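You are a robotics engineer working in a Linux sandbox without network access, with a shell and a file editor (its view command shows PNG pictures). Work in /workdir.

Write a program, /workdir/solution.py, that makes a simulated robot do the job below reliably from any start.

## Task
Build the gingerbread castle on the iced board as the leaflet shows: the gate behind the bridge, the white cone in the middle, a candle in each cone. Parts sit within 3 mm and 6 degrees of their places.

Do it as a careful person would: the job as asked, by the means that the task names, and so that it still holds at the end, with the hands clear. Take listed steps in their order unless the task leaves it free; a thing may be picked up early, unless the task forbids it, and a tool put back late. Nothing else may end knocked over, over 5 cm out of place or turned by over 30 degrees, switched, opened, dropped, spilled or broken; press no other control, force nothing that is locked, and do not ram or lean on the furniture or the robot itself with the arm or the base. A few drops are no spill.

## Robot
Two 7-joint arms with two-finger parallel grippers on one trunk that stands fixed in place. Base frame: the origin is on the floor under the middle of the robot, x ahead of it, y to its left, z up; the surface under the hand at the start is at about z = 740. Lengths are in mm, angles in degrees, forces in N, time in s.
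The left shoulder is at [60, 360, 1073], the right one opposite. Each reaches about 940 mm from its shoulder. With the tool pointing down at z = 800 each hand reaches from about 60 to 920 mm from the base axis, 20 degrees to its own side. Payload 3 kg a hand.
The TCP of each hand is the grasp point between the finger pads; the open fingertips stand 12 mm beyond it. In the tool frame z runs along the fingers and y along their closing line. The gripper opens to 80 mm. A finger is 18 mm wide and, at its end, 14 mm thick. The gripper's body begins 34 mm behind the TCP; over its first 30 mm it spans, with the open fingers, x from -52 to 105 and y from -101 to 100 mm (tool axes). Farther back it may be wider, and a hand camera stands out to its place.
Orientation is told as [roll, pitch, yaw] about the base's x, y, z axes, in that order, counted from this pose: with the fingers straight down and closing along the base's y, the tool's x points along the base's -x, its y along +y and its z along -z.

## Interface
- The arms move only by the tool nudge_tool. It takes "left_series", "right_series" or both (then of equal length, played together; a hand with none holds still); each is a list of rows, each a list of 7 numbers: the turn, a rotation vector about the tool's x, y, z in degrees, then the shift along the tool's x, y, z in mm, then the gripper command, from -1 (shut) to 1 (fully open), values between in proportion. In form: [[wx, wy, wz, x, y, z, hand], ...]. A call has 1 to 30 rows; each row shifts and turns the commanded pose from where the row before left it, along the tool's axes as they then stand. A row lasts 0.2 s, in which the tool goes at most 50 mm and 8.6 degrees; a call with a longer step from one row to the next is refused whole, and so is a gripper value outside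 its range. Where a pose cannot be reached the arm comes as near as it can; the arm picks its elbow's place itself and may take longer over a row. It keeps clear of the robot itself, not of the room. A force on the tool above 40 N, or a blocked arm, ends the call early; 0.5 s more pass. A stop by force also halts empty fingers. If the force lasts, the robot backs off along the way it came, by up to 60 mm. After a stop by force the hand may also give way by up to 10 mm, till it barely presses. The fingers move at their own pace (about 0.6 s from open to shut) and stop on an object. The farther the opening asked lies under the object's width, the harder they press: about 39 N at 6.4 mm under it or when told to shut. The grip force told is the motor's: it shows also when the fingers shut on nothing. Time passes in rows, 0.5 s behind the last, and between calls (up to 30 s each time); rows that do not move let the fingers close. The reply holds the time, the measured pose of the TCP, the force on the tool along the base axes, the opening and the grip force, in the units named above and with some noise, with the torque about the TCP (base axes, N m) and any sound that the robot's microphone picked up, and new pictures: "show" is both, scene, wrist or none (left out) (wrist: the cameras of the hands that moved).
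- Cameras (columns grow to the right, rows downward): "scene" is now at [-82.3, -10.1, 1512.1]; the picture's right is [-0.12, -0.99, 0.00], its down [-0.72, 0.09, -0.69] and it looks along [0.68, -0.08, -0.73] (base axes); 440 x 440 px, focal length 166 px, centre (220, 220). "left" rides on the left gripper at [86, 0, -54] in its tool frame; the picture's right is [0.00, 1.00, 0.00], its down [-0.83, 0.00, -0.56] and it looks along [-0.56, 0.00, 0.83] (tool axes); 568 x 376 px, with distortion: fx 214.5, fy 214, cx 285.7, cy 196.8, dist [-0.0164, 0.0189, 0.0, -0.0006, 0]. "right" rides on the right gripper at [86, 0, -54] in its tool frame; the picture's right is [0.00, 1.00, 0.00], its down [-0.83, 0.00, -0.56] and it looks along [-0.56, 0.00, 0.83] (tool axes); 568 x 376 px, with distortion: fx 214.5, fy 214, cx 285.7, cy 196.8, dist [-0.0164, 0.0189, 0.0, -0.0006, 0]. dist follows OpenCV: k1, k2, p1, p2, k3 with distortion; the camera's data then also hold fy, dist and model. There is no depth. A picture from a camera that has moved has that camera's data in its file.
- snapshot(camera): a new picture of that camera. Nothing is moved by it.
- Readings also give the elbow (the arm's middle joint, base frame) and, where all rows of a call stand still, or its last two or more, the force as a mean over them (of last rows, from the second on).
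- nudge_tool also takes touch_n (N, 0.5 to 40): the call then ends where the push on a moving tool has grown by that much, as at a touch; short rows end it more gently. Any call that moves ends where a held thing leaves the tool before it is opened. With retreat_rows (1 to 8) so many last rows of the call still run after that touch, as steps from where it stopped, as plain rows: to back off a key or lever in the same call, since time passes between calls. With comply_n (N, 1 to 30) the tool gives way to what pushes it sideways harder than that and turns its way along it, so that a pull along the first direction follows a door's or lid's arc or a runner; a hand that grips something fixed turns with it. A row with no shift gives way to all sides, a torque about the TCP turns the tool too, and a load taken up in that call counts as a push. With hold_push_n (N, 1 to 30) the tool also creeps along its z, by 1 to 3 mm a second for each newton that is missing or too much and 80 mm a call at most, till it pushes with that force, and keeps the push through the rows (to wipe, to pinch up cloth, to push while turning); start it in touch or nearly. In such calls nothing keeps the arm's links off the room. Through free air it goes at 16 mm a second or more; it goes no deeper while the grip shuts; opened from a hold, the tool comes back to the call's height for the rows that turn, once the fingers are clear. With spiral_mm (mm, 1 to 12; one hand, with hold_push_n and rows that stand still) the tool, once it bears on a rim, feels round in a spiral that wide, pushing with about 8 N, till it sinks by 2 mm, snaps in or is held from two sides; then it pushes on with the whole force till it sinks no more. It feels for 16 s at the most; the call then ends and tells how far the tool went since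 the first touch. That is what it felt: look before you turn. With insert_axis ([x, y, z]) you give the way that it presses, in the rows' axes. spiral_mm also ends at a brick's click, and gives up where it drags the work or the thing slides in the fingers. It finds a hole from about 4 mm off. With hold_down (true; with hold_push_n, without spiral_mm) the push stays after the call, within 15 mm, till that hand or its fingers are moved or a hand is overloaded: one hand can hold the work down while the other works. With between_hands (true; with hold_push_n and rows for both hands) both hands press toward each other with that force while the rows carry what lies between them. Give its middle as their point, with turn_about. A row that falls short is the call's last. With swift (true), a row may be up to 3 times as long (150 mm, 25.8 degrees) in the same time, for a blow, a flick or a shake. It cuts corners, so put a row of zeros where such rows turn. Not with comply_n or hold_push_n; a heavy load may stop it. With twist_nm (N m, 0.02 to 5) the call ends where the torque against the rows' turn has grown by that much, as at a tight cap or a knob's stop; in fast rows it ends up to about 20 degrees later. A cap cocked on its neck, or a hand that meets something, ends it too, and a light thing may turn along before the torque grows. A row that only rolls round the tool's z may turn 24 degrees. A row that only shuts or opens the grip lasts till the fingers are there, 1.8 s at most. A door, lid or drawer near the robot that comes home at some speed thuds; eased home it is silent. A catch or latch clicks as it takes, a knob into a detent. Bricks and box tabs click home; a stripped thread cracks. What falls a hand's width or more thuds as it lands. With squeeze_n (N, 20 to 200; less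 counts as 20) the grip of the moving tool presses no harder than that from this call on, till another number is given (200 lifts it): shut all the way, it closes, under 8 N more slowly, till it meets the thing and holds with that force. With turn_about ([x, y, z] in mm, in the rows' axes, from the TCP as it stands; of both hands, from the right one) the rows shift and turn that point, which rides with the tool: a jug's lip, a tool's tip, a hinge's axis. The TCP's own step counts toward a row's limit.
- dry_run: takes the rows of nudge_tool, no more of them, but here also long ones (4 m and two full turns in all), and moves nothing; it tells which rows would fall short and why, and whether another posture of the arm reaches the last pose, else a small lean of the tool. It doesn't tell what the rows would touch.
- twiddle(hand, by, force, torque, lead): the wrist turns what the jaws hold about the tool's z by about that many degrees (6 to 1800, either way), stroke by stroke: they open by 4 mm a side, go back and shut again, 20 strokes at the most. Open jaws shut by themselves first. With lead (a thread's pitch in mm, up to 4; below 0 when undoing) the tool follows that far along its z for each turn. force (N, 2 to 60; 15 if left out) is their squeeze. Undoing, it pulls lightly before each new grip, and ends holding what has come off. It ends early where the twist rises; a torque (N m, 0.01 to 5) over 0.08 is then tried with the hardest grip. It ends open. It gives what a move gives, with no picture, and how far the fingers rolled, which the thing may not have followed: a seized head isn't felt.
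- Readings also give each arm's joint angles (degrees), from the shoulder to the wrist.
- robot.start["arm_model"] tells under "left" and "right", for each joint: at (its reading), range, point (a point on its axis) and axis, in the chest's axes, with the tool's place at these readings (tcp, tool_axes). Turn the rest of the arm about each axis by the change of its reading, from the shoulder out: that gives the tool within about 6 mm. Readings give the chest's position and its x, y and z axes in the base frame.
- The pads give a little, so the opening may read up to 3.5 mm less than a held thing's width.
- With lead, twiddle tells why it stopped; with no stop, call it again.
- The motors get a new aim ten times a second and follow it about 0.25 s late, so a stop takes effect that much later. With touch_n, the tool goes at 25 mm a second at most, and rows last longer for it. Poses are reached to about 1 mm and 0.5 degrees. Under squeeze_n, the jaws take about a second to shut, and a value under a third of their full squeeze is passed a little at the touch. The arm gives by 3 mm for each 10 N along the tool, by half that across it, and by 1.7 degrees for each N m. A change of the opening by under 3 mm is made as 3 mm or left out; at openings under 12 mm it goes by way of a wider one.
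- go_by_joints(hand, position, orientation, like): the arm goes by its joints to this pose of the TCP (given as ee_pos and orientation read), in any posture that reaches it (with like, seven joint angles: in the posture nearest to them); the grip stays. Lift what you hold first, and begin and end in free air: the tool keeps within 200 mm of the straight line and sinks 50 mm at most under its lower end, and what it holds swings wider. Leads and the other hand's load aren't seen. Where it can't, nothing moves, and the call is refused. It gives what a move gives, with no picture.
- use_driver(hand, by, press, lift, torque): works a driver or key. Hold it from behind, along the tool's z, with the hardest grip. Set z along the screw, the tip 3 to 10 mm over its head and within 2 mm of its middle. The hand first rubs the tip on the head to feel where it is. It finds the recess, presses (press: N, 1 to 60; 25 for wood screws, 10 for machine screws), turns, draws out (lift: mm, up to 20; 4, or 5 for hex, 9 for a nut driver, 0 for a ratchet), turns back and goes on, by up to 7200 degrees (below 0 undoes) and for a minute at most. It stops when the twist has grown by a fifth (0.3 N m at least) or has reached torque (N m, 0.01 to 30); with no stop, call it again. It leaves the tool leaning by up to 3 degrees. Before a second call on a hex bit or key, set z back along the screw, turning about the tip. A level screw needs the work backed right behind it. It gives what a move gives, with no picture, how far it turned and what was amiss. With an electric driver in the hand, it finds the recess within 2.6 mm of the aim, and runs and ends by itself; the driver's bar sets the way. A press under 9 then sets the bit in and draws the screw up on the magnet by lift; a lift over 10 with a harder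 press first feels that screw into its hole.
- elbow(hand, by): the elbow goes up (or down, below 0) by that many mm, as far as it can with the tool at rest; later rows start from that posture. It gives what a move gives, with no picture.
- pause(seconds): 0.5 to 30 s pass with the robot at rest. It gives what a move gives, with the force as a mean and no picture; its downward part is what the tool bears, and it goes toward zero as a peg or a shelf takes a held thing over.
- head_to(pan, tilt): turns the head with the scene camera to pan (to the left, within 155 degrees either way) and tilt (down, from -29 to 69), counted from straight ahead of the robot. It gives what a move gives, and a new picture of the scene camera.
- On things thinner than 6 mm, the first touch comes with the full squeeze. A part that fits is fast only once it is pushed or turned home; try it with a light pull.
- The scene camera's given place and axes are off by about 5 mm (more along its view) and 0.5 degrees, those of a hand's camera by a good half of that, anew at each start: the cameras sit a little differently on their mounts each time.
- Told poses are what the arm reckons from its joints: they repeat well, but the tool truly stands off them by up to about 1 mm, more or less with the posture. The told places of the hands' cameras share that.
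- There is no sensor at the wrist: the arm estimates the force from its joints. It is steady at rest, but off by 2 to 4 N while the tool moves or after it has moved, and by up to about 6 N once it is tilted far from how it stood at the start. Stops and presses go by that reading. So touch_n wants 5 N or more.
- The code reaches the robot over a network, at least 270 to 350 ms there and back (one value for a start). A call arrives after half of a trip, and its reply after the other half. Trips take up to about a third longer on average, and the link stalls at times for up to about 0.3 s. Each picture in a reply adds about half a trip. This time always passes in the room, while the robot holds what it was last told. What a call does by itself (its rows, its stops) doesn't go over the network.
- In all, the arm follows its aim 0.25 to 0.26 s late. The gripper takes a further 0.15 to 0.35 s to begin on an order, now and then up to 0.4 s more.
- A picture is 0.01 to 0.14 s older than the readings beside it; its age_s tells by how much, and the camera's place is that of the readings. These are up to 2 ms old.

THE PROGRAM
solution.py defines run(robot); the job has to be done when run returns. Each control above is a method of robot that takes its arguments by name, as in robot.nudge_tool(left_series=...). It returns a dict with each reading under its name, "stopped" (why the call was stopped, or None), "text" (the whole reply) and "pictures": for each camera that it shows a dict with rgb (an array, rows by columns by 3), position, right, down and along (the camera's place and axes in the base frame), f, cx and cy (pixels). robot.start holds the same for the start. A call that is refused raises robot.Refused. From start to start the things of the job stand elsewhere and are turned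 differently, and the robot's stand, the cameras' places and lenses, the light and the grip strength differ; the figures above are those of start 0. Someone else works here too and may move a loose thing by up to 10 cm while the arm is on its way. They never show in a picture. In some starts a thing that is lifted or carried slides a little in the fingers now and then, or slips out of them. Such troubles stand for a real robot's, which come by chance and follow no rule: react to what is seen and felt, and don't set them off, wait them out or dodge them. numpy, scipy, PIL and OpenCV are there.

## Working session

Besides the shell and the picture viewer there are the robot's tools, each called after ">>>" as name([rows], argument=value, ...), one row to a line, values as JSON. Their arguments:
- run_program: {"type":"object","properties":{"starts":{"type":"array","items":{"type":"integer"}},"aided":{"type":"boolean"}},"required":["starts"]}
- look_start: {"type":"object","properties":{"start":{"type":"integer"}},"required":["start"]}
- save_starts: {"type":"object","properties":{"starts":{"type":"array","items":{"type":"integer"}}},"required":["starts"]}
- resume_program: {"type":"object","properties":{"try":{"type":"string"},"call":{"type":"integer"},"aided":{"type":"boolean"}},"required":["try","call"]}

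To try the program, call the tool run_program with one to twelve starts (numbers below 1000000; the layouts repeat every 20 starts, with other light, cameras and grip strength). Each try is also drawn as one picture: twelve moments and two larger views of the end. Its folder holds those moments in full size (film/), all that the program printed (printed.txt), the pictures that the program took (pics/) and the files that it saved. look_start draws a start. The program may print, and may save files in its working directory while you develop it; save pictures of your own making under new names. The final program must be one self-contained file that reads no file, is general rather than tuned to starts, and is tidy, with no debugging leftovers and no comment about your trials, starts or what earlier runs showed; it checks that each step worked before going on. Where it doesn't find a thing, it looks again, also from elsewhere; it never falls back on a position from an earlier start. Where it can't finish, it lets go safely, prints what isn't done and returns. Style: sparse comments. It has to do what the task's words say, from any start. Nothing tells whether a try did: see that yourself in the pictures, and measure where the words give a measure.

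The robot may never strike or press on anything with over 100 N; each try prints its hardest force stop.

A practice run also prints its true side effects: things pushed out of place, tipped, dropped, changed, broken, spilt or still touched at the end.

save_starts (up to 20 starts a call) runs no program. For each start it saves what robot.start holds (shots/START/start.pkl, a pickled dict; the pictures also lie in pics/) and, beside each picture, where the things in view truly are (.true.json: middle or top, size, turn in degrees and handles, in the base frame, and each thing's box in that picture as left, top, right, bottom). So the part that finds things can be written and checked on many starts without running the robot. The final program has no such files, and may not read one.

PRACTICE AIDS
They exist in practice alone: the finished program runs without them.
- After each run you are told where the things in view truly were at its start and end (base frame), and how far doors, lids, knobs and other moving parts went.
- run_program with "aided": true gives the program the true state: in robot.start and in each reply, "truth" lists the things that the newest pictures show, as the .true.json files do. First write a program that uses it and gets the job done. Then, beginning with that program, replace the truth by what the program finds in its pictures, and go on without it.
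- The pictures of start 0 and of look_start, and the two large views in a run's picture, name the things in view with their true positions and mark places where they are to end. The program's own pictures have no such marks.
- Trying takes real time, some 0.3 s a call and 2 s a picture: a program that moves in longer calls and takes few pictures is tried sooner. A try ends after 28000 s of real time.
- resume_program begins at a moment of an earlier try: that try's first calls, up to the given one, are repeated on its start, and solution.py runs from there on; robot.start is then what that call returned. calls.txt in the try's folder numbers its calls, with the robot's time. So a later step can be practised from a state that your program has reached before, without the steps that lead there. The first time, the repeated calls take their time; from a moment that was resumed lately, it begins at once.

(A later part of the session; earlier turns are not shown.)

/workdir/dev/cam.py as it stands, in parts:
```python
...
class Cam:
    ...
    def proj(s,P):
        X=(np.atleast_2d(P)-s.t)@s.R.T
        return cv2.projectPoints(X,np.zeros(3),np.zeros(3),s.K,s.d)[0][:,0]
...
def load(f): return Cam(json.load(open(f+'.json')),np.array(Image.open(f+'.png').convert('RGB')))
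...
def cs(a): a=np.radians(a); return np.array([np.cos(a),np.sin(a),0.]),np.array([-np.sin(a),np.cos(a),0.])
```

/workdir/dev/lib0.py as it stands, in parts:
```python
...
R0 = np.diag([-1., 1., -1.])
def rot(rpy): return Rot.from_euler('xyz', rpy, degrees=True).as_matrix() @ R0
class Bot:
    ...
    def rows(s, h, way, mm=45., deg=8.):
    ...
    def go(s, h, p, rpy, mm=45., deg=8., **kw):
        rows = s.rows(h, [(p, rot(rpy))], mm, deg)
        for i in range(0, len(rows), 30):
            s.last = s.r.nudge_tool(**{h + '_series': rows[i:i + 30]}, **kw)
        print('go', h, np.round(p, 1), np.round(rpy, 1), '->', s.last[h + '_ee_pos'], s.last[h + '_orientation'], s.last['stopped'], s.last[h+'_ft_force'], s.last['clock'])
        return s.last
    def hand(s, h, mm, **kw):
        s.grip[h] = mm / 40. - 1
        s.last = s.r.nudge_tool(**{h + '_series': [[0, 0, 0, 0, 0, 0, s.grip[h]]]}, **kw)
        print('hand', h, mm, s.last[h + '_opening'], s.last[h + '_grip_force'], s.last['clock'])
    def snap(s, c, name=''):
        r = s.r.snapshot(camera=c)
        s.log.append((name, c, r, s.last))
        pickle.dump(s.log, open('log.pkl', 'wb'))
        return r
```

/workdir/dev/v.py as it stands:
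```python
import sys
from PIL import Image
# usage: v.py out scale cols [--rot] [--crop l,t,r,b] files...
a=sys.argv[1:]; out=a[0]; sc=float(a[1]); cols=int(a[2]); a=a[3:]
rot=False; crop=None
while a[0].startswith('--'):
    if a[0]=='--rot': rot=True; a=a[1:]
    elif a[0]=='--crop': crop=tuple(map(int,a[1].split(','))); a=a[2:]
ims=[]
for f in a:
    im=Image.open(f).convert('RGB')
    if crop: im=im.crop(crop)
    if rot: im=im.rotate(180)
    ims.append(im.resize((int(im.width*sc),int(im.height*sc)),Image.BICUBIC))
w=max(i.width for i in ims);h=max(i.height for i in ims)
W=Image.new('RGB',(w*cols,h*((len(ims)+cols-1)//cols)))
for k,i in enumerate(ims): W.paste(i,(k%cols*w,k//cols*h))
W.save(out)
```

View /workdir/dev/a.png

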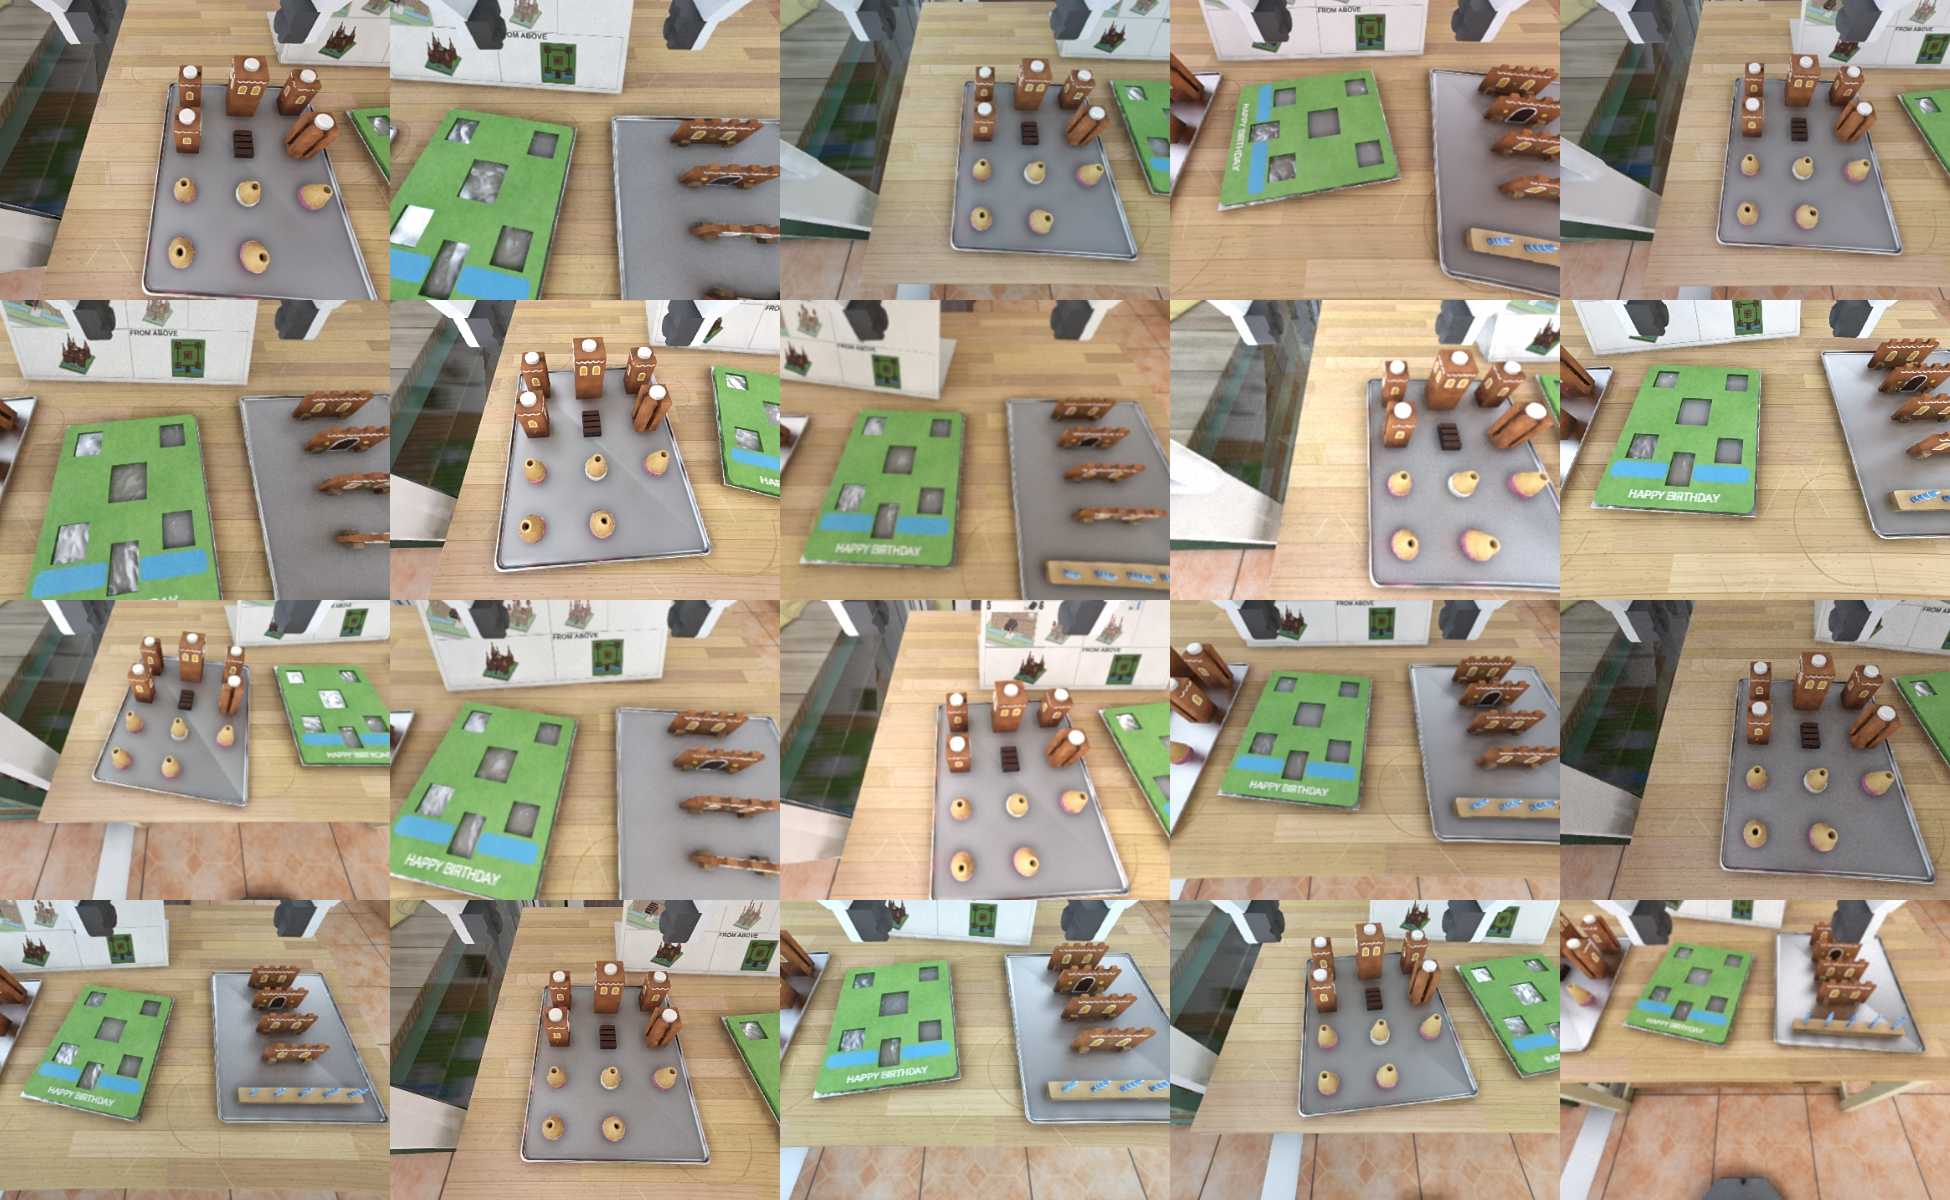

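```bash
cd /workdir/dev; python3 - <<'E'
import pickle,numpy as np
for s in range(8,20):
    st=pickle.load(open(f'../shots/{s}/start.pkl','rb'))
    print(s,[(p['f'],p['fy'],p['cx'],p['cy'],list(map(float,p['dist'])),p['rgb'].shape[:2],p['model']) for p in [st['pictures']['left']]],st['pictures']['right']['f'],st['pictures']['scene']['f'],np.round(st['pictures']['left']['position']-np.array(st['left_ee_pos']),1),st['pictures']['left']['along'])
E
cat > calib0.py <<'E'
from cam import *
from lib0 import rot,Rot
from scipy.optimize import least_squares
from scipy.ndimage import map_coordinates,gaussian_filter1d
import sys
L=[x for x in pickle.load(open('../runs/004_start0/log.pkl','rb')) if x[0]=='cal']
mode=sys.argv[1]
V=[]
for n,c,r,last in L:
    v=Cam(r['pictures'][c]); v.h=c; v.R0=v.R.copy(); v.t0=v.t.copy()
    if mode=='tcp':
        R=rot(last[c+'_orientation']); v.t0=np.array(last[c+'_ee_pos'])+R@[86,0,-54]; v.R0=(R@np.array([[0,1,0],[-.8275,0,-.5615],[-.5615,0,.8275]]).T).T
    V.append(v)
def rect(cx,cy,w,h,m=4):
    P=[];N=[]
    for nx,ny,a,b in [(1,0,w,h),(-1,0,w,h),(0,1,h,w),(0,-1,h,w)]:
        for t in np.linspace(-1,1,7):
            P.append([cx+nx*a/2-ny*t*(b/2-m),cy+ny*a/2+nx*t*(b/2-m),0]);N.append([nx,ny,0])
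    return P,N
def model(g):
    half,yc,w,W,bw,bl,by,mx,my,mw,mh=g
    P=[];N=[]
    for a in [(-half,yc-half,w,w),(half,yc-half,w,w),(-half,yc+half,w,w),(half,yc+half,w,w),(0,yc,W,W),(0,by,bw,bl),(-mx,my,mw,mh,7),(mx,my,mw,mh,7)]:
        p,n=rect(*a);P+=p;N+=n
    return np.array(P,float),np.array(N,float)
def world(x):
    P,N=model(x[15:]);ex,ey=cs(x[2]);R=np.array([ex,ey,[0,0,1]]).T
    return P@R.T+[x[0],x[1],758],N@R.T
def setcam(x):
    for v in V:
        k=x[3:9] if v.h=='right' else x[9:15]
        v.R=Rot.from_rotvec(np.radians(k[3:])).as_matrix()@v.R0; v.t=v.t0+v.R0.T@k[:3]
x=np.r_[608,-86,-85,np.zeros(12),62.5,18,38,50,32,46,-73,56,-77,76,22]
for it,rng in enumerate([9,6,4,3,2,2]):
    setcam(x);P,N=world(x);obs=[]
    for v in V:
        a=v.proj(P);T=np.c_[-N[:,1],N[:,0],N[:,2]];t=v.proj(P+T*.1)-a;n=np.c_[t[:,1],-t[:,0]];n/=np.linalg.norm(n,axis=1)[:,None]
        n*=np.sign(((v.proj(P+N*.1)-a)*n).sum(1))[:,None]
        s=np.arange(-rng-2,rng+2.01,.25);q=a[:,None]+n[:,None]*s[None,:,None]
        f=v.rgb.astype(float);I=np.stack([map_coordinates(f[...,k],[q[...,1],q[...,0]],order=3) for k in range(3)],-1)
        D=gaussian_filter1d(I,2,axis=1,order=1);G=np.linalg.norm(D,axis=2)
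        g=I[...,1]-np.maximum(I[...,0],I[...,2]);out=np.roll(g,-8,1)>30
        G=G*out;G[:,:8]=0;G[:,-8:]=0
        i=G.argmax(1);j=np.arange(len(i));d=(G[j,i-1]-G[j,i+1])/(2*(G[j,i-1]-2*G[j,i]+G[j,i+1])-1e-9)
        ok=(G[j,i]>2)&(a[:,0]>5)&(a[:,0]<560)&(a[:,1]>5)&(a[:,1]<370)
        obs.append((a+n*(s[i]+d*.25)[:,None],n,ok))
    def res(y,each=False):
        setcam(y);P,_=world(y)
        r=[((v.proj(P)-o)*n).sum(1)[ok] for v,(o,n,ok) in zip(V,obs)]
        if each: return r
        return np.concatenate(r+[(y[16:17]-18)*100,(y[15:]-x[15:])*(100 if it<2 else 0)])
    x=least_squares(res,x,loss='cauchy',f_scale=.5 if it>1 else 2).x
np.set_printoptions(precision=2,suppress=True,linewidth=200)
print(x[:3],'R',x[3:9],'L',x[9:15]);print(x[15:]);print(np.array([np.median(abs(r)) for r in res(x,True)]))
np.save('cal_'+mode,x)
# per view board offset
for v,(o,n,ok) in zip(V,obs):
    P,_=world(x)
    print(v.h,least_squares(lambda d:((v.proj(P+d)-o)*n).sum(1)[ok],np.zeros(3),loss='cauchy',f_scale=.5).x,end=' | ')
E
python3 calib0.py cam; echo; python3 calib0.py tcp
```

```text
8 [(214.5, 214.0, 285.7, 196.8, [-0.0164, 0.0189, 0.0, -0.0006, 0.0], (376, 568), 'radial')] 214.5 165.1 [-85.6   0.6  53.5] [ 0.563   0.0028 -0.8264]
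9 [(214.5, 214.0, 285.7, 196.8, [-0.0164, 0.0189, 0.0, -0.0006, 0.0], (376, 568), 'radial')] 214.5 178.7 [-85.5   0.9  53.4] [ 0.5623 -0.0016 -0.827 ]
10 [(214.5, 214.0, 285.7, 196.8, [-0.0164, 0.0189, 0.0, -0.0006, 0.0], (376, 568), 'radial')] 214.5 169.5 [-86.3  -0.7  53.2] [ 5.634e-01 -7.000e-04 -8.262e-01]
11 [(214.5, 214.0, 285.7, 196.8, [-0.0164, 0.0189, 0.0, -0.0006, 0.0], (376, 568), 'radial')] 214.5 170.7 [-85.5  -0.1  53.7] [ 0.5623 -0.001  -0.8269]
12 [(214.5, 214.0, 285.7, 196.8, [-0.0164, 0.0189, 0.0, -0.0006, 0.0], (376, 568), 'radial')] 214.5 182.1 [-85.8   0.5  53.4] [ 5.629e-01  2.000e-04 -8.265e-01]
13 [(214.5, 214.0, 285.7, 196.8, [-0.0164, 0.0189, 0.0, -0.0006, 0.0], (376, 568), 'radial')] 214.5 191.3 [-85.8   0.5  53.6] [ 0.5644 -0.     -0.8255]
14 [(214.5, 214.0, 285.7, 196.8, [-0.0164, 0.0189, 0.0, -0.0006, 0.0], (376, 568), 'radial')] 214.5 200.8 [-85.6   0.6  53.9] [ 5.627e-01 -7.000e-04 -8.267e-01]
15 [(214.5, 214.0, 285.7, 196.8, [-0.0164, 0.0189, 0.0, -0.0006, 0.0], (376, 568), 'radial')] 214.5 164.5 [-85.6  -0.1  53.7] [ 5.622e-01  3.000e-04 -8.270e-01]
16 [(214.5, 214.0, 285.7, 196.8, [-0.0164, 0.0189, 0.0, -0.0006, 0.0], (376, 568), 'radial')] 214.5 206.1 [-86.6   0.6  53.4] [ 5.630e-01  1.000e-04 -8.265e-01]
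17 [(214.5, 214.0, 285.7, 196.8, [-0.0164, 0.0189, 0.0, -0.0006, 0.0], (376, 568), 'radial')] 214.5 223.5 [-86.4  -0.7  53.5] [ 0.562   0.0009 -0.8271]
18 [(214.5, 214.0, 285.7, 196.8, [-0.0164, 0.0189, 0.0, -0.0006, 0.0], (376, 568), 'radial')] 214.5 212.4 [-85.5  -0.1  53.8] [ 5.622e-01  6.000e-04 -8.271e-01]
19 [(214.5, 214.0, 285.7, 196.8, [-0.0164, 0.0189, 0.0, -0.0006, 0.0], (376, 568), 'radial')] 214.5 187.6 [-85.7   0.6  53.5] [ 0.5625  0.0022 -0.8268]
[611.17 -85.68 -85.57] R [-0.74  1.79 -7.29  0.42  0.06 -0.56] L [-0.03  1.23  1.69  0.6  -0.   -0.42]
[ 61.83  18.    37.31  49.33  31.24  45.59 -72.7   55.03 -77.25  74.38  21.44]
[0.2  0.2  0.39 0.39 0.29 0.34 0.19 0.49 0.27 0.33 0.42 0.57 0.23]
right [ 0.23 -0.07 -0.13] | right [-0.12 -0.09  0.37] | right [-0.04 -0.6  -0.08] | right [ 0.15 -0.24 -0.12] | right [ 0.28 -0.04  0.02] | right [ 0.35 -0.2   0.35] | right [ 0.09 -0.33  0.18] | left [-0.05  0.65 -0.48] | left [ 0.28  0.2  -0.12] | left [-0.31 -0.04 -0.15] | left [-0.38  0.28  0.35] | left [ 0.15  0.91 -0.4 ] | left [-0.22  0.18 -0.24] | 
[612.07 -85.02 -85.49] R [ -0.47   1.3  -11.08   0.72   0.19  -0.33] L [ 0.43  0.86 -1.65  0.52 -0.04 -0.23]
[ 62.73  18.    37.84  50.09  31.81  46.09 -74.09  55.86 -78.77  75.52  21.72]
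[0.29 0.43 0.16 0.27 0.29 0.48 0.24 0.48 0.74 0.28 0.33 0.22 0.14]
right [0.33 0.13 0.14] | right [-0.21  0.39  0.78] | right [ 0.05  0.02 -0.09] | right [ 0.01  0.07 -0.14] | right [-0.13 -0.2  -0.25] | right [-0.54  0.39  0.34] | right [ 0.02  0.42 -0.63] | left [ 0.73 -0.18  0.08] | left [-1.04 -0.44  0.75] | left [0.21 0.13 0.36] | left [0.49 0.11 0.32] | left [-0.34 -0.07  0.23] | left [ 0.19 -0.23 -0.77] | 
```

```bash
cd /workdir/dev; cat > calib1.py <<'E'
exec(open('calib0.py').read().split("x=np.r_[608")[0].replace("sys.argv[1]","'cam'"))
x=np.load('cal_cam.npy');setcam(x)
np.set_printoptions(precision=2,suppress=True,linewidth=200)
for v in V: v.R1=v.R.copy();v.t1=v.t.copy();v.K0=v.K.copy();v.d0=v.d.copy()
def measure(v,P,N,rng):
        a=v.proj(P);T=np.c_[-N[:,1],N[:,0],N[:,2]];t=v.proj(P+T*.1)-a;n=np.c_[t[:,1],-t[:,0]];n/=np.linalg.norm(n,axis=1)[:,None]
        n*=np.sign(((v.proj(P+N*.1)-a)*n).sum(1))[:,None]
        s=np.arange(-rng-2,rng+2.01,.25);q=a[:,None]+n[:,None]*s[None,:,None]
        f=v.rgb.astype(float);I=np.stack([map_coordinates(f[...,k],[q[...,1],q[...,0]],order=3) for k in range(3)],-1)
        D=gaussian_filter1d(I,2,axis=1,order=1);G=np.linalg.norm(D,axis=2)
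        g=I[...,1]-np.maximum(I[...,0],I[...,2]);out=np.roll(g,-8,1)>30
        G=G*out;G[:,:8]=0;G[:,-8:]=0
        i=G.argmax(1);j=np.arange(len(i));d=(G[j,i-1]-G[j,i+1])/(2*(G[j,i-1]-2*G[j,i]+G[j,i+1])-1e-9)
        ok=(G[j,i]>2)&(a[:,0]>5)&(a[:,0]<560)&(a[:,1]>5)&(a[:,1]<370)
        return (a+n*(s[i]+d*.25)[:,None],n,ok)
nv=len(V)
def setall(y):
    for k,v in enumerate(V):
        q=y[6*k:6*k+6];v.R=Rot.from_rotvec(np.radians(q[3:])).as_matrix()@v.R1;v.t=v.t1+q[:3]
        i=y[6*nv+11:][:5] if v.h=='right' else y[6*nv+16:]
        v.K=v.K0.copy();v.K[0,0]+=i[0];v.K[1,1]+=i[0];v.K[0,2]+=i[1];v.K[1,2]+=i[2];v.d=v.d0+[i[3]/100,i[4]/100,0,0,0]
    return world(np.r_[x[:15],y[6*nv:6*nv+11]])
y=np.r_[np.zeros(6*nv),x[15:],np.zeros(10)]
for it in range(2):
    P,N=setall(y);obs=[measure(v,P,N,1.5) for v in V]
    def res(z,each=False):
        P,_=setall(z);r=[((v.proj(P)-o)*n).sum(1)[ok] for v,(o,n,ok) in zip(V,obs)]
        if each: return r
        return np.concatenate(r+[(z[6*nv:6*nv+2]-[62,18])*100])
    y=least_squares(res,y,loss='cauchy',f_scale=.3,max_nfev=25).x
print(y[6*nv:6*nv+11],y[6*nv+11:]);print(np.array([np.median(abs(r)) for r in res(y,True)]));print(y[:6*nv].reshape(-1,6))
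P,N=setall(y)
ims=[]
for k in (0,7):
    v=V[k];o,n,ok=obs[k];im=cv2.resize(v.rgb,None,fx=3,fy=3,interpolation=cv2.INTER_CUBIC);a=v.proj(P);r=((a-o)*n).sum(1)
    for p,m,e,g in zip(a,n,r,ok):
        if g: cv2.line(im,tuple(((p+.5)*3).astype(int)),tuple(((p+.5-m*e*10)*3).astype(int)),(255,0,0),1)
    ims.append(im[::-1,::-1][330:,380:1330])
Image.fromarray(np.hstack(ims)).save('a.png')
E
time python3 calib1.py
```

```text
[ 62.    18.    37.53  49.46  31.54  45.86 -73.01  55.26 -77.6   74.64  21.55] [ 2.9  -0.44  0.01 -0.57  1.04  0.72 -0.59 -0.8  -0.31  0.18]
[0.14 0.11 0.11 0.16 0.13 0.15 0.13 0.12 0.11 0.1  0.15 0.09 0.11]
[[-2.71  0.25  2.22  0.25  0.15  0.03]
 [-0.84 -0.36  2.88  0.1   0.   -0.05]
 [-1.22 -1.27  2.52  0.27  0.13  0.06]
 [-0.91 -2.    2.23  0.17  0.33  0.22]
 [-1.6   1.46  2.82  0.14  0.03 -0.08]
 [-0.28  2.19  2.22  0.08  0.07 -0.06]
 [-3.01  1.27  3.25  0.25  0.29  0.01]
 [-0.53 -0.64  1.34 -0.21  0.13  0.05]
 [-0.15 -0.8   1.23 -0.3  -0.02  0.01]
 [ 0.06 -0.2   1.34 -0.35  0.07 -0.05]
 [ 0.05 -0.42  1.   -0.44  0.11 -0.07]
 [-0.58 -1.17  1.35 -0.2   0.14  0.07]
 [-0.48 -0.31  1.62 -0.24  0.06 -0.07]]
real	0m5.617s
user	0m8.071s
sys	0m0.089s
```

View /workdir/dev/a.png

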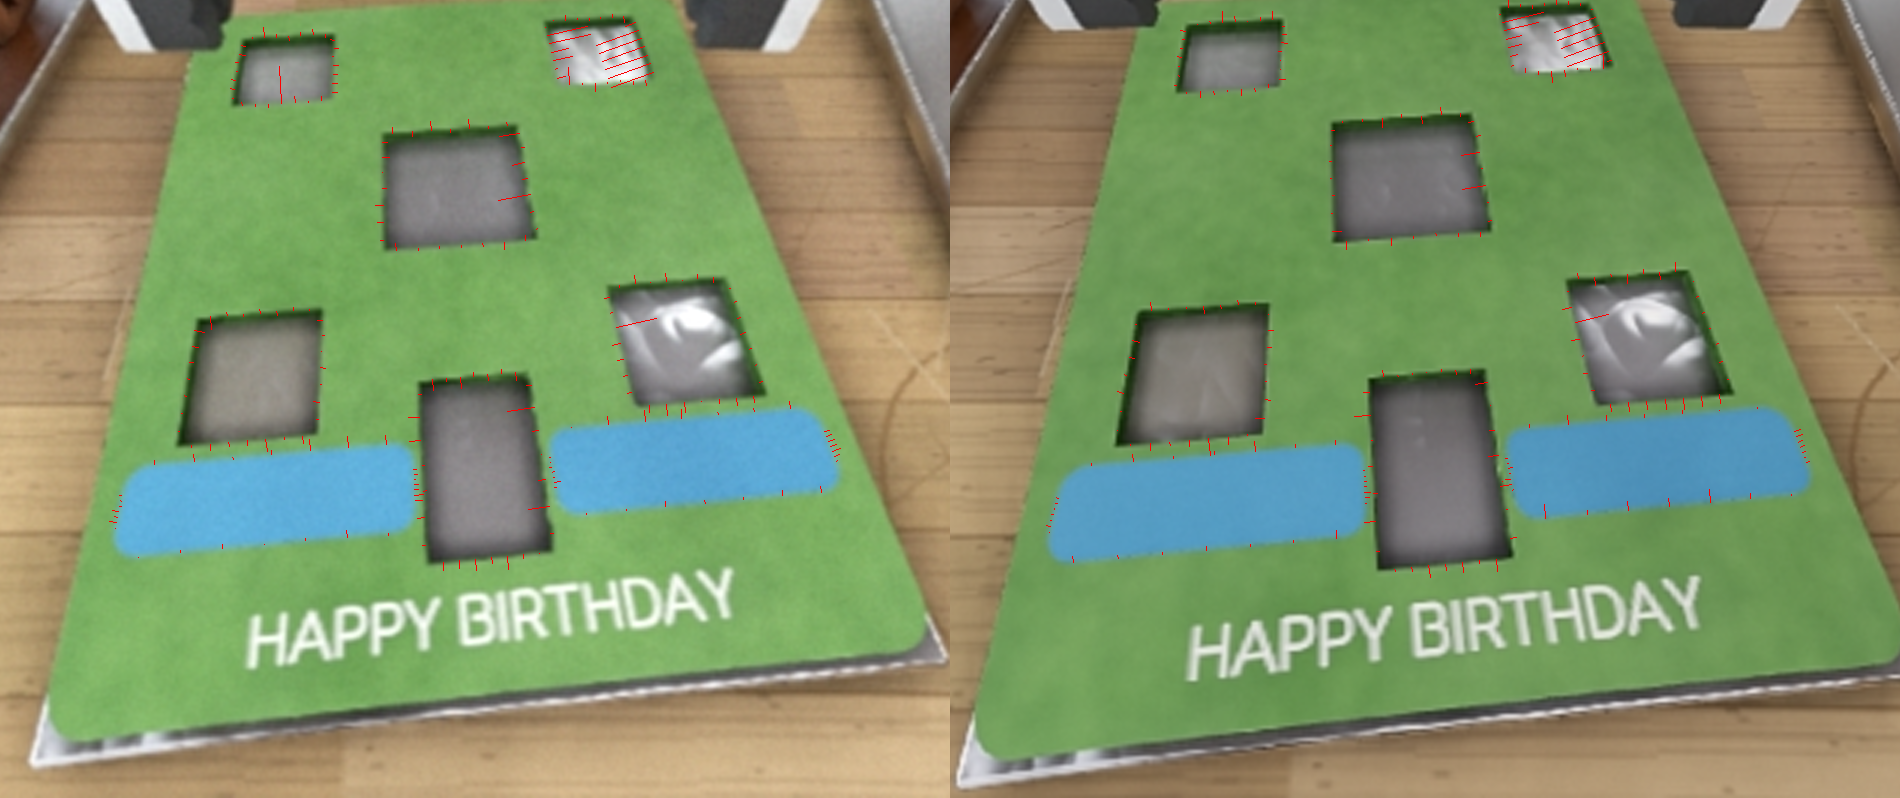

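```bash
cd /workdir
cat > dev/e3.py <<'E'
def run(robot):
    b = Bot(robot)
    def raw(h, rows, **kw):
        b.last = r = robot.nudge_tool(**{h + '_series': [list(x) + [b.grip[h]] for x in rows]}, **kw)
        print('   raw', rows[0], len(rows), kw, r[h + '_ee_pos'], r[h + '_orientation'], r[h + '_ft_force'], r[h + '_opening'], r['stopped'], r['clock'])
        return r
    b.go('right', [520, -330, 950], [0, 0, 0])
    h = 'left'
    b.go(h, [652, 133, 880], [0, 0, -3])
    for i in range(3): raw(h, [[0] * 6])
    for d in (0.3, 0.3, 0.3, -0.3, -0.3, -0.3, 1, -1): raw(h, [[0, 0, 0, d, 0, 0]])
    for d in (0.3, 0.3, -0.3, -0.3): raw(h, [[0, 0, 0, 0, d, 0]])
    for d in (0.3, -0.3): raw(h, [[0, d, 0, 0, 0, 0]])
    b.go(h, [652, 133, 870], [0, 0, -3]); b.snap(h, 'tower')
    b.go(h, [652, 133, 815], [0, 0, -3]); b.snap(h, 'tower')
    b.hand(h, 0, squeeze_n=20); b.snap(h, 'tower')
    b.go(h, [652, 133, 940], [0, 0, -3]); b.snap(h, 'tower')
    b.go(h, [560, 50, 940], [0, 0, 0])
    b.go('right', [560, -70, 900], [0, -45, 90]); b.snap('right', 'tower'); 
    b.go(h, [560, 50, 940], [0, 0, -90]); b.snap('right', 'tower')
    b.go('right', [520, -330, 950], [0, 0, 0])
    c = np.array([629.4, -84.2, 0]); ex = np.array([np.cos(np.radians(-85.5)), np.sin(np.radians(-85.5)), 0]); ey = np.array([-ex[1], ex[0], 0])
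    p = c - 62 * ex - 62 * ey
    b.go(h, p + [0, 0, 900], [0, 0, 4.5])
    b.go(h, p + [0, 0, 838], [0, 0, 4.5]); b.go(h, p + [0, 0, 838], [0, 0, 4.5]); b.snap(h, 'hover')
    r = raw(h, [[0, 0, 0, 0, 0, 2]] * 12, touch_n=6); print(r['text'])
    b.snap(h, 'in')
    b.hand(h, 55)
    b.go(h, p + [0, 0, 900], [0, 0, 4.5]); print(b.snap(h, 'out')['truth'])
    b.go(h, [579, 226, 900], [0, 0, 0])
    b.go(h, [579, 226, 810], [0, 0, 0]); b.snap(h, 'cone')
    b.go(h, [579, 226, 766], [0, 0, 0]); b.snap(h, 'cone')
    b.hand(h, 0); b.snap(h, 'cone')
    b.go(h, [579, 226, 940], [0, 0, 0]); b.snap(h, 'cone')
    b.go(h, [560, 50, 940], [0, 0, -90])
    b.go('right', [560, -70, 930], [0, -45, 90]); b.snap('right', 'cone')
    b.go(h, [560, 50, 960], [0, -50, -90]); b.snap('right', 'cone')
    b.go('right', [520, -330, 950], [0, 0, 0])
    b.go(h, p + [0, 0, 920], [0, 0, 4.5])
    b.go(h, p + [0, 0, 878], [0, 0, 4.5]); b.go(h, p + [0, 0, 878], [0, 0, 4.5]); b.snap(h, 'hover')
    r = raw(h, [[0, 0, 0, 0, 0, 2]] * 14, touch_n=6)
    b.snap(h, 'in')
    b.hand(h, 55)
    b.go(h, p + [0, 0, 940], [0, 0, 4.5]); print(b.snap(h, 'out')['truth'])
    b.go(h, [656, 222, 940], [0, 0, -3]); b.go(h, [640, 222, 860], [0, 0, -3]); b.snap(h, 'bridge')
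    b.go(h, [560, 300, 950], [0, 0, 0])
    h = 'right'
    b.hand(h, 30)
    b.go(h, [570, -390, 900], [0, 0, 85]); b.go(h, [570, -390, 840], [0, 0, 85]); b.snap(h, 'panel')
    b.go(h, [570, -390, 803], [0, 0, 85]); b.snap(h, 'panel')
    b.hand(h, 0, squeeze_n=20); b.snap(h, 'panel')
    b.go(h, [570, -390, 900], [0, 0, 85]); b.snap(h, 'panel')
    b.go(h, [560, -120, 980], [0, 0, 90]); b.go(h, [560, -120, 980], [0, 0, 0])
    b.go('left', [560, 30, 960], [0, -45, -90]); b.snap('left', 'panel')
    b.go('left', [560, 300, 950], [0, 0, 0])
    b.go(h, [570, -390, 900], [0, 0, 85]); b.go(h, [570, -390, 825], [0, 0, 85]); b.go(h, [570, -390, 825], [0, 0, 85])
    r = raw(h, [[0, 0, 0, 0, 0, 2]] * 14, touch_n=6)
    b.hand(h, 30)
    b.go(h, [570, -390, 900], [0, 0, 85])
    b.go(h, [512, -304, 900], [0, 0, -5])
    b.go(h, [512, -304, 830], [0, 0, -5]); b.snap(h, 'candle')
    b.go(h, [512, -304, 788], [0, 0, -5]); b.snap(h, 'candle')
    b.hand(h, 0); b.snap(h, 'candle')
    b.go(h, [512, -304, 940], [0, 0, -5]); b.snap(h, 'candle')
    b.go(h, p + [0, 0, 960], [0, 0, 4.5])
    b.go(h, p + [0, 0, 938], [0, 0, 4.5]); b.go(h, p + [0, 0, 938], [0, 0, 4.5]); b.snap(h, 'hover')
    r = raw(h, [[0, 0, 0, 0, 0, 2]] * 18, touch_n=6)
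    b.snap(h, 'in')
    b.hand(h, 30)
    b.go(h, p + [0, 0, 980], [0, 0, 4.5]); print(b.snap(h, 'out')['truth'])
E
cat dev/lib0.py dev/e3.py > solution.py
```

```text
(no output)
```

>>> run_program(starts=[0], aided=true)

```text
start 0: the program ran to its end; ended at 165 s after 109 calls; force stops 0; side effects: none; picture: runs/005_start0/film.png
truly, at the start (base frame, mm): iced cake board middle [608.0, -86.0, 749.0], turned -85.0 degrees; big gingerbread tower middle [736.0, 219.0, 800.0], turned -93.0 degrees; grooved gingerbread tower middle [740.0, 309.0, 790.0], turned -93.0 degrees; grooved gingerbread tower middle [732.0, 129.0, 790.0], turned -93.0 degrees; grooved gingerbread tower middle [660.0, 312.0, 790.0], turned -3.0 degrees; grooved gingerbread tower middle [652.0, 133.0, 790.0], turned 87.0 degrees; gingerbread gate panel middle [685.0, -400.0, 777.0], turned -95.0 degrees; gingerbread window panel middle [743.0, -406.0, 777.0], turned -95.0 degrees; gingerbread window panel middle [628.0, -395.0, 777.0], turned -95.0 degrees; gingerbread window panel middle [570.0, -390.0, 777.0], turned -95.0 degrees; pink wafer cone middle [583.0, 316.0, 769.0], turned -93.0 degrees; birthday candle middle [512.0, -304.0, 772.0], turned -95.0 degrees; pink wafer cone middle [575.0, 136.0, 769.0], turned -93.0 degrees; birthday candle middle [508.0, -344.0, 772.0], turned -95.0 degrees; pink wafer cone middle [510.0, 319.0, 769.0], turned -93.0 degrees; birthday candle middle [504.0, -384.0, 772.0], turned -95.0 degrees
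truly, at the end (base frame, mm): iced cake board middle [608.0, -86.0, 749.0], turned -85.0 degrees; big gingerbread tower middle [736.0, 219.0, 800.0], turned -93.0 degrees; grooved gingerbread tower middle [740.0, 309.0, 790.0], turned -93.0 degrees; grooved gingerbread tower middle [732.0, 129.0, 790.0], turned -93.0 degrees; grooved gingerbread tower middle [660.0, 312.0, 790.0], turned -3.0 degrees; grooved gingerbread tower middle [563.0, -27.0, 798.0], turned 95.0 degrees; gingerbread gate panel middle [685.0, -400.0, 777.0], turned -95.0 degrees; gingerbread window panel middle [743.0, -406.0, 777.0], turned -95.0 degrees; gingerbread window panel middle [627.0, -395.0, 777.0], turned -95.0 degrees; gingerbread window panel middle [570.0, -391.0, 777.0], turned -95.0 degrees; pink wafer cone middle [583.0, 316.0, 769.0], turned -93.0 degrees; birthday candle middle [562.0, -28.0, 901.0], turned -85.0 degrees; pink wafer cone middle [575.0, 136.0, 769.0], turned -93.0 degrees; birthday candle middle [508.0, -344.0, 772.0], turned -95.0 degrees; pink wafer cone middle [510.0, 319.0, 769.0], turned -93.0 degrees; pink wafer cone middle [506.0, 229.0, 769.0], turned -93.0 degrees
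2.7 -27.3 980. ] [0.  0.  4.5] -> [562.4, -27.8, 979.2] [-0.2, 0.0, 4.4] None [1.0, 0.7, -0.7] 164.4
[{'name': 'iced cake board', 'centre': [608.0, -86.0, 749.0], 'size': [208.0, 244.0, 18.0], 'yaw': -85.0, 'tilt': 0, 'foot_top_z': [740.0, 758.0]}, {'name': 'big gingerbread tower', 'centre': [736.0, 219.0, 800.0], 'size': [48.0, 48.0, 113.0], 'yaw': -93.0, 'tilt': 0, 'foot_top_z': [744.0, 857.0]}, {'name': 'grooved gingerbread tower', 'centre': [740.0, 309.0, 790.0], 'size': [36.0, 36.0, 93.0], 'yaw': -93.0, 'tilt': 0, 'foot_top_z': [744.0, 837.0]}, {'name': 'grooved gingerbread tower', 'centre': [732.0, 129.0, 790.0], 'size': [36.0, 36.0, 93.0], 'yaw': -93.0, 'tilt': 0, 'foot_top_z': [744.0, 837.0]}, {'name': 'grooved gingerbread tower', 'centre': [660.0, 312.0, 790.0], 'size': [36.0, 36.0, 93.0], 'yaw': -3.0, 'tilt': 0, 'foot_top_z': [744.0, 837.0]}, {'name': 'grooved gingerbread tower', 'centre': [563.0, -27.0, 798.0], 'size': [36.0, 36.0, 93.0], 'yaw': 95.0, 'tilt': 0, 'foot_top_z': [752.0, 845.0]}, {'name': 'gingerbread gate panel', 'centre': [685.0, -400.0, 777.0], 'size': [99.0, 6.0, 66.0], 'yaw': -95.0, 'tilt': 0, 'foot_top_z': [744.0, 810.0]}, {'name': 'gingerbread window panel', 'centre': [743.0, -406.0, 777.0], 'size': [99.0, 6.0, 66.0], 'yaw': -95.0, 'tilt': 0, 'foot_top_z': [744.0, 810.0]}, {'name': 'gingerbread window panel', 'centre': [627.0, -395.0, 777.0], 'size': [99.0, 6.0, 66.0], 'yaw': -95.0, 'tilt': 0, 'foot_top_z': [744.0, 810.0]}, {'name': 'gingerbread window panel', 'centre': [570.0, -391.0, 777.0], 'size': [99.0, 6.0, 66.0], 'yaw': -95.0, 'tilt': 0, 'foot_top_z': [744.0, 810.0]}, {'name': 'pink wafer cone', 'centre': [583.0, 316.0, 769.0], 'size': [32.0, 32.0, 50.0], 'yaw': -93.0, 'tilt': 0, 'foot_top_z': [744.0, 794.0]}, {'name': 'birthday candle',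 'centre': [563.0, -27.0, 901.0], 'size': [6.0, 6.0, 56.0], 'yaw': -85.0, 'tilt': 0, 'foot_top_z': [873.0, 929.0]}, {'name': 'pink wafer cone', 'centre': [575.0, 136.0, 769.0], 'size': [32.0, 32.0, 50.0], 'yaw': -93.0, 'tilt': 0, 'foot_top_z': [744.0, 794.0]}, {'name': 'birthday candle', 'centre': [508.0, -344.0, 772.0], 'size': [6.0, 6.0, 56.0], 'yaw': -95.0, 'tilt': 0, 'foot_top_z': [744.0, 800.0]}, {'name': 'pink wafer cone', 'centre': [510.0, 319.0, 769.0], 'size': [32.0, 32.0, 50.0], 'yaw': -93.0, 'tilt': 0, 'foot_top_z': [744.0, 794.0]}, {'name': 'pink wafer cone', 'centre': [506.0, 229.0, 769.0], 'size': [32.0, 32.0, 50.0], 'yaw': -93.0, 'tilt': 0, 'foot_top_z': [744.0, 794.0]}]
```

```bash
cd /workdir; grep -v "^\[{" runs/005_start0/printed.txt | sed 's/^go \(left\|right\) .*->/go ->/' | awk 'NR<=52 || /raw|hand/' | cut -c1-170; python3 - <<'E'
import pickle,glob
L=pickle.load(open('runs/005_start0/log.pkl','rb'))
F=sorted(f for f in glob.glob('runs/005_start0/pics/*.png') if '000_' not in f)
print([(l[0],f.split('/')[-1][:-4]) for l,f in zip(L,F)])
for l in L:
    if l[0]=='out': print([(t['name'],t['centre'],t['foot_top_z']) for t in l[2]['truth'] if abs(t['centre'][1]+27)<10])
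E
```

```text
go -> [520.2, -329.1, 950.8] [0.0, 0.1, 0.1] None [0.8, 1.0, 0.0] 2.5
go -> [652.1, 132.6, 880.3] [0.3, 0.0, -2.9] None [-0.9, 0.8, 0.2] 4.5
   raw [0, 0, 0, 0, 0, 0] 1 {} [652.0, 132.7, 880.0] [0.2, -0.1, -2.9] [-1.0, 0.7, -0.1] 79.9 None 5.5
   raw [0, 0, 0, 0, 0, 0] 1 {} [652.0, 132.8, 880.0] [0.2, -0.1, -2.9] [-1.0, 0.6, -0.1] 79.9 None 6.6
   raw [0, 0, 0, 0, 0, 0] 1 {} [652.0, 132.8, 880.0] [0.2, -0.1, -2.9] [-1.0, 0.7, -0.1] 79.9 None 7.7
   raw [0, 0, 0, 0.3, 0, 0] 1 {} [652.0, 132.8, 880.0] [0.2, -0.1, -2.9] [-1.0, 0.7, -0.2] 79.9 None 8.7
   raw [0, 0, 0, 0.3, 0, 0] 1 {} [651.0, 132.8, 880.2] [0.1, -0.1, -2.9] [-0.3, 0.2, -0.1] 79.9 None 9.7
   raw [0, 0, 0, 0.3, 0, 0] 1 {} [651.0, 132.9, 880.1] [0.2, -0.1, -2.9] [-0.4, 0.2, -0.1] 79.9 None 10.8
   raw [0, 0, 0, -0.3, 0, 0] 1 {} [651.0, 132.9, 880.2] [0.2, -0.1, -2.9] [-0.4, 0.2, -0.1] 79.9 None 11.8
   raw [0, 0, 0, -0.3, 0, 0] 1 {} [651.6, 132.8, 880.0] [0.2, -0.1, -2.9] [-1.5, -0.4, -0.1] 79.9 None 12.9
   raw [0, 0, 0, -0.3, 0, 0] 1 {} [651.6, 132.7, 880.2] [0.2, -0.1, -2.9] [-1.5, -0.4, 0.1] 79.9 None 13.9
   raw [0, 0, 0, 1, 0, 0] 1 {} [650.7, 132.9, 880.3] [0.2, -0.1, -2.9] [-1.0, -0.4, 0.0] 79.9 None 15.0
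   raw [0, 0, 0, -1, 0, 0] 1 {} [651.6, 132.5, 880.1] [0.2, -0.1, -2.9] [-0.8, 0.0, -0.2] 79.9 None 16.0
   raw [0, 0, 0, 0, 0.3, 0] 1 {} [651.6, 132.4, 880.2] [0.2, -0.1, -2.9] [-0.8, -0.1, -0.1] 79.9 None 17.1
   raw [0, 0, 0, 0, 0.3, 0] 1 {} [651.8, 133.6, 880.4] [0.2, -0.1, -2.9] [-1.0, -1.0, 0.4] 79.9 None 18.1
   raw [0, 0, 0, 0, -0.3, 0] 1 {} [651.8, 132.6, 880.5] [0.1, -0.1, -2.9] [-0.8, -0.9, 0.4] 79.9 None 19.2
   raw [0, 0, 0, 0, -0.3, 0] 1 {} [651.7, 132.5, 880.4] [0.2, -0.1, -2.9] [-0.5, -0.6, 0.4] 79.9 None 20.2
   raw [0, 0.3, 0, 0, 0, 0] 1 {} [651.6, 132.6, 880.2] [0.2, 0.5, -2.9] [-0.8, -0.7, 1.3] 79.9 None 21.2
   raw [0, -0.3, 0, 0, 0, 0] 1 {} [652.0, 132.3, 880.8] [0.1, -0.1, -2.9] [-0.6, -1.1, 0.0] 79.9 None 22.2
go -> [652.0, 133.6, 870.0] [0.2, -0.1, -2.9] None [-0.6, -0.1, 1.4] 23.2
go -> [651.7, 132.9, 814.5] [-0.3, 0.4, -3.4] None [-1.1, 0.0, 1.3] 24.9
hand left 0 36.2 19.7 28.7
go -> [650.9, 133.5, 939.7] [0.0, -0.2, -2.9] None [-1.0, -0.6, -0.6] 30.7
go -> [560.8, 49.9, 939.8] [0.1, 0.0, -0.2] None [-1.4, 0.8, -0.7] 32.6
go -> [559.7, -71.3, 899.6] [-0.1, -45.0, 90.1] None [-0.8, 1.7, 0.3] 36.9
go -> [559.6, 50.4, 940.1] [0.1, 0.2, -89.8] None [-0.6, -0.8, 0.0] 40.6
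go -> [519.1, -330.5, 950.3] [-0.4, -0.1, -0.1] None [-0.1, 1.4, -0.1] 44.4
go -> [563.2, -27.1, 900.5] [-0.2, 0.1, 4.3] None [-1.2, 0.2, 0.7] 47.7
go -> [562.7, -27.7, 838.0] [-0.1, -0.2, 4.8] None [-1.2, -0.4, -0.8] 49.0
go -> [562.6, -27.5, 838.0] [-0.1, -0.1, 4.8] None [-1.3, -0.4, -0.7] 50.1
   raw [0, 0, 0, 0, 0, 2] 12 {'touch_n': 6} [563.1, -27.7, 822.9] [0.0, 0.0, 4.8] [-1.3, 0.1, -0.6] 36.0 stopped in row 11 (left hand): the force on the tool changed by a
clock: 53.5
left_ee_pos: [563.1, -27.7, 822.9]
left_orientation: [0.0, 0.0, 4.8]
left_ft_force: [-1.3, 0.1, -0.6]
left_ft_torque: [0.03, -0.08, 0.02]
left_opening: 36.0
left_grip_force: 19.0
left_joint angles: [32.2, 35.1, 5.7, 107.7, -5.2, 37.5, 45.7]
left_elbow: [265.8, 221.0, 1284.1]
right_ee_pos: [519.4, -330.4, 950.0]
right_orientation: [-0.2, 0.0, -0.1]
right_ft_force: [0.8, 1.1, -0.7]
right_ft_torque: [-0.19, 0.1, 0.1]
right_opening: 79.9
right_grip_force: 0.0
right_joint angles: [9.6, -4.2, -5.9, 143.4, -1.0, 40.7, 4.6]
right_elbow: [119.0, -359.0, 1394.1]
left joints allow a turn about the tool's z of: [280.0, -110.0]
chest position: [-0.0, -0.0, 1073.1]
chest axes: [[1.0, 0.0, 0.0], [0.0, 1.0, 0.0], [0.0, 0.0, 1.0]]
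head pan, tilt: [-7.1, 46.7]
stopped in row 11 (left hand): the force on the tool changed by as much as was asked; the commanded pose now lies on the row's line, as far along as the tool got
hand left 55 55.1 0.1 55.4
hand left 0 31.0 17.2 65.2
   raw [0, 0, 0, 0, 0, 2] 14 {'touch_n': 6} [563.1, -27.4, 859.0] [0.3, 0.2, 4.7] [-2.3, -0.2, 2.4] 31.0 stopped in row 12 (left hand): the force on the tool changed by a
hand left 55 54.9 0.0 93.1
hand right 30 30.2 0.1 102.2
hand right 0 5.9 20.0 112.2
   raw [0, 0, 0, 0, 0, 2] 14 {'touch_n': 6} [570.2, -390.3, 803.0] [0.0, -0.2, 85.1] [0.6, 0.0, -0.6] 5.9 stopped in row 13 (right hand): the force on the tool changed by
hand right 30 30.1 0.1 137.7
hand right 0 5.9 19.9 148.6
   raw [0, 0, 0, 0, 0, 2] 18 {'touch_n': 6} [563.4, -26.6, 916.0] [-0.2, 0.1, 4.4] [0.3, 0.9, 0.4] 5.9 stopped in row 14 (right hand): the force on the tool changed by as
hand right 30 30.1 0.1 163.1
[('tower', '025_left'), ('tower', '027_left'), ('tower', '030_left'), ('tower', '032_left'), ('tower', '036_right'), ('tower', '038_right'), ('hover', '045_left'), ('in', '047_left'), ('out', '051_left'), ('cone', '055_left'), ('cone', '057_left'), ('cone', '059_left'), ('cone', '062_left'), ('cone', '066_right'), ('cone', '068_right'), ('hover', '075_left'), ('in', '077_left'), ('out', '081_left'), ('bridge', '085_left'), ('panel', '091_right'), ('panel', '093_right'), ('panel', '096_right'), ('panel', '098_right'), ('panel', '103_left'), ('candle', '116_right'), ('candle', '118_right'), ('candle', '120_right'), ('candle', '122_right'), ('hover', '127_right'), ('in', '129_right'), ('out', '133_right')]
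[('grooved gingerbread tower', [563.0, -27.0, 798.0], [752.0, 845.0])]
[('grooved gingerbread tower', [564.0, -27.0, 798.0], [752.0, 845.0]), ('white wafer cone', [563.0, -27.0, 862.0], [837.0, 887.0])]
[('grooved gingerbread tower', [563.0, -27.0, 798.0], [752.0, 845.0]), ('birthday candle', [563.0, -27.0, 901.0], [873.0, 929.0])]
```

```bash
cd /workdir
P=runs/005_start0/pics; python3 dev/v.py dev/a.png 1.6 4 --rot --crop 135,60,435,376 $P/025_left.png $P/030_left.png $P/045_left.png $P/051_left.png $P/055_left.png $P/059_left.png $P/075_left.png $P/081_left.png $P/091_right.png $P/098_right.png $P/116_right.png $P/127_right.png
```

```text
(no output)
```

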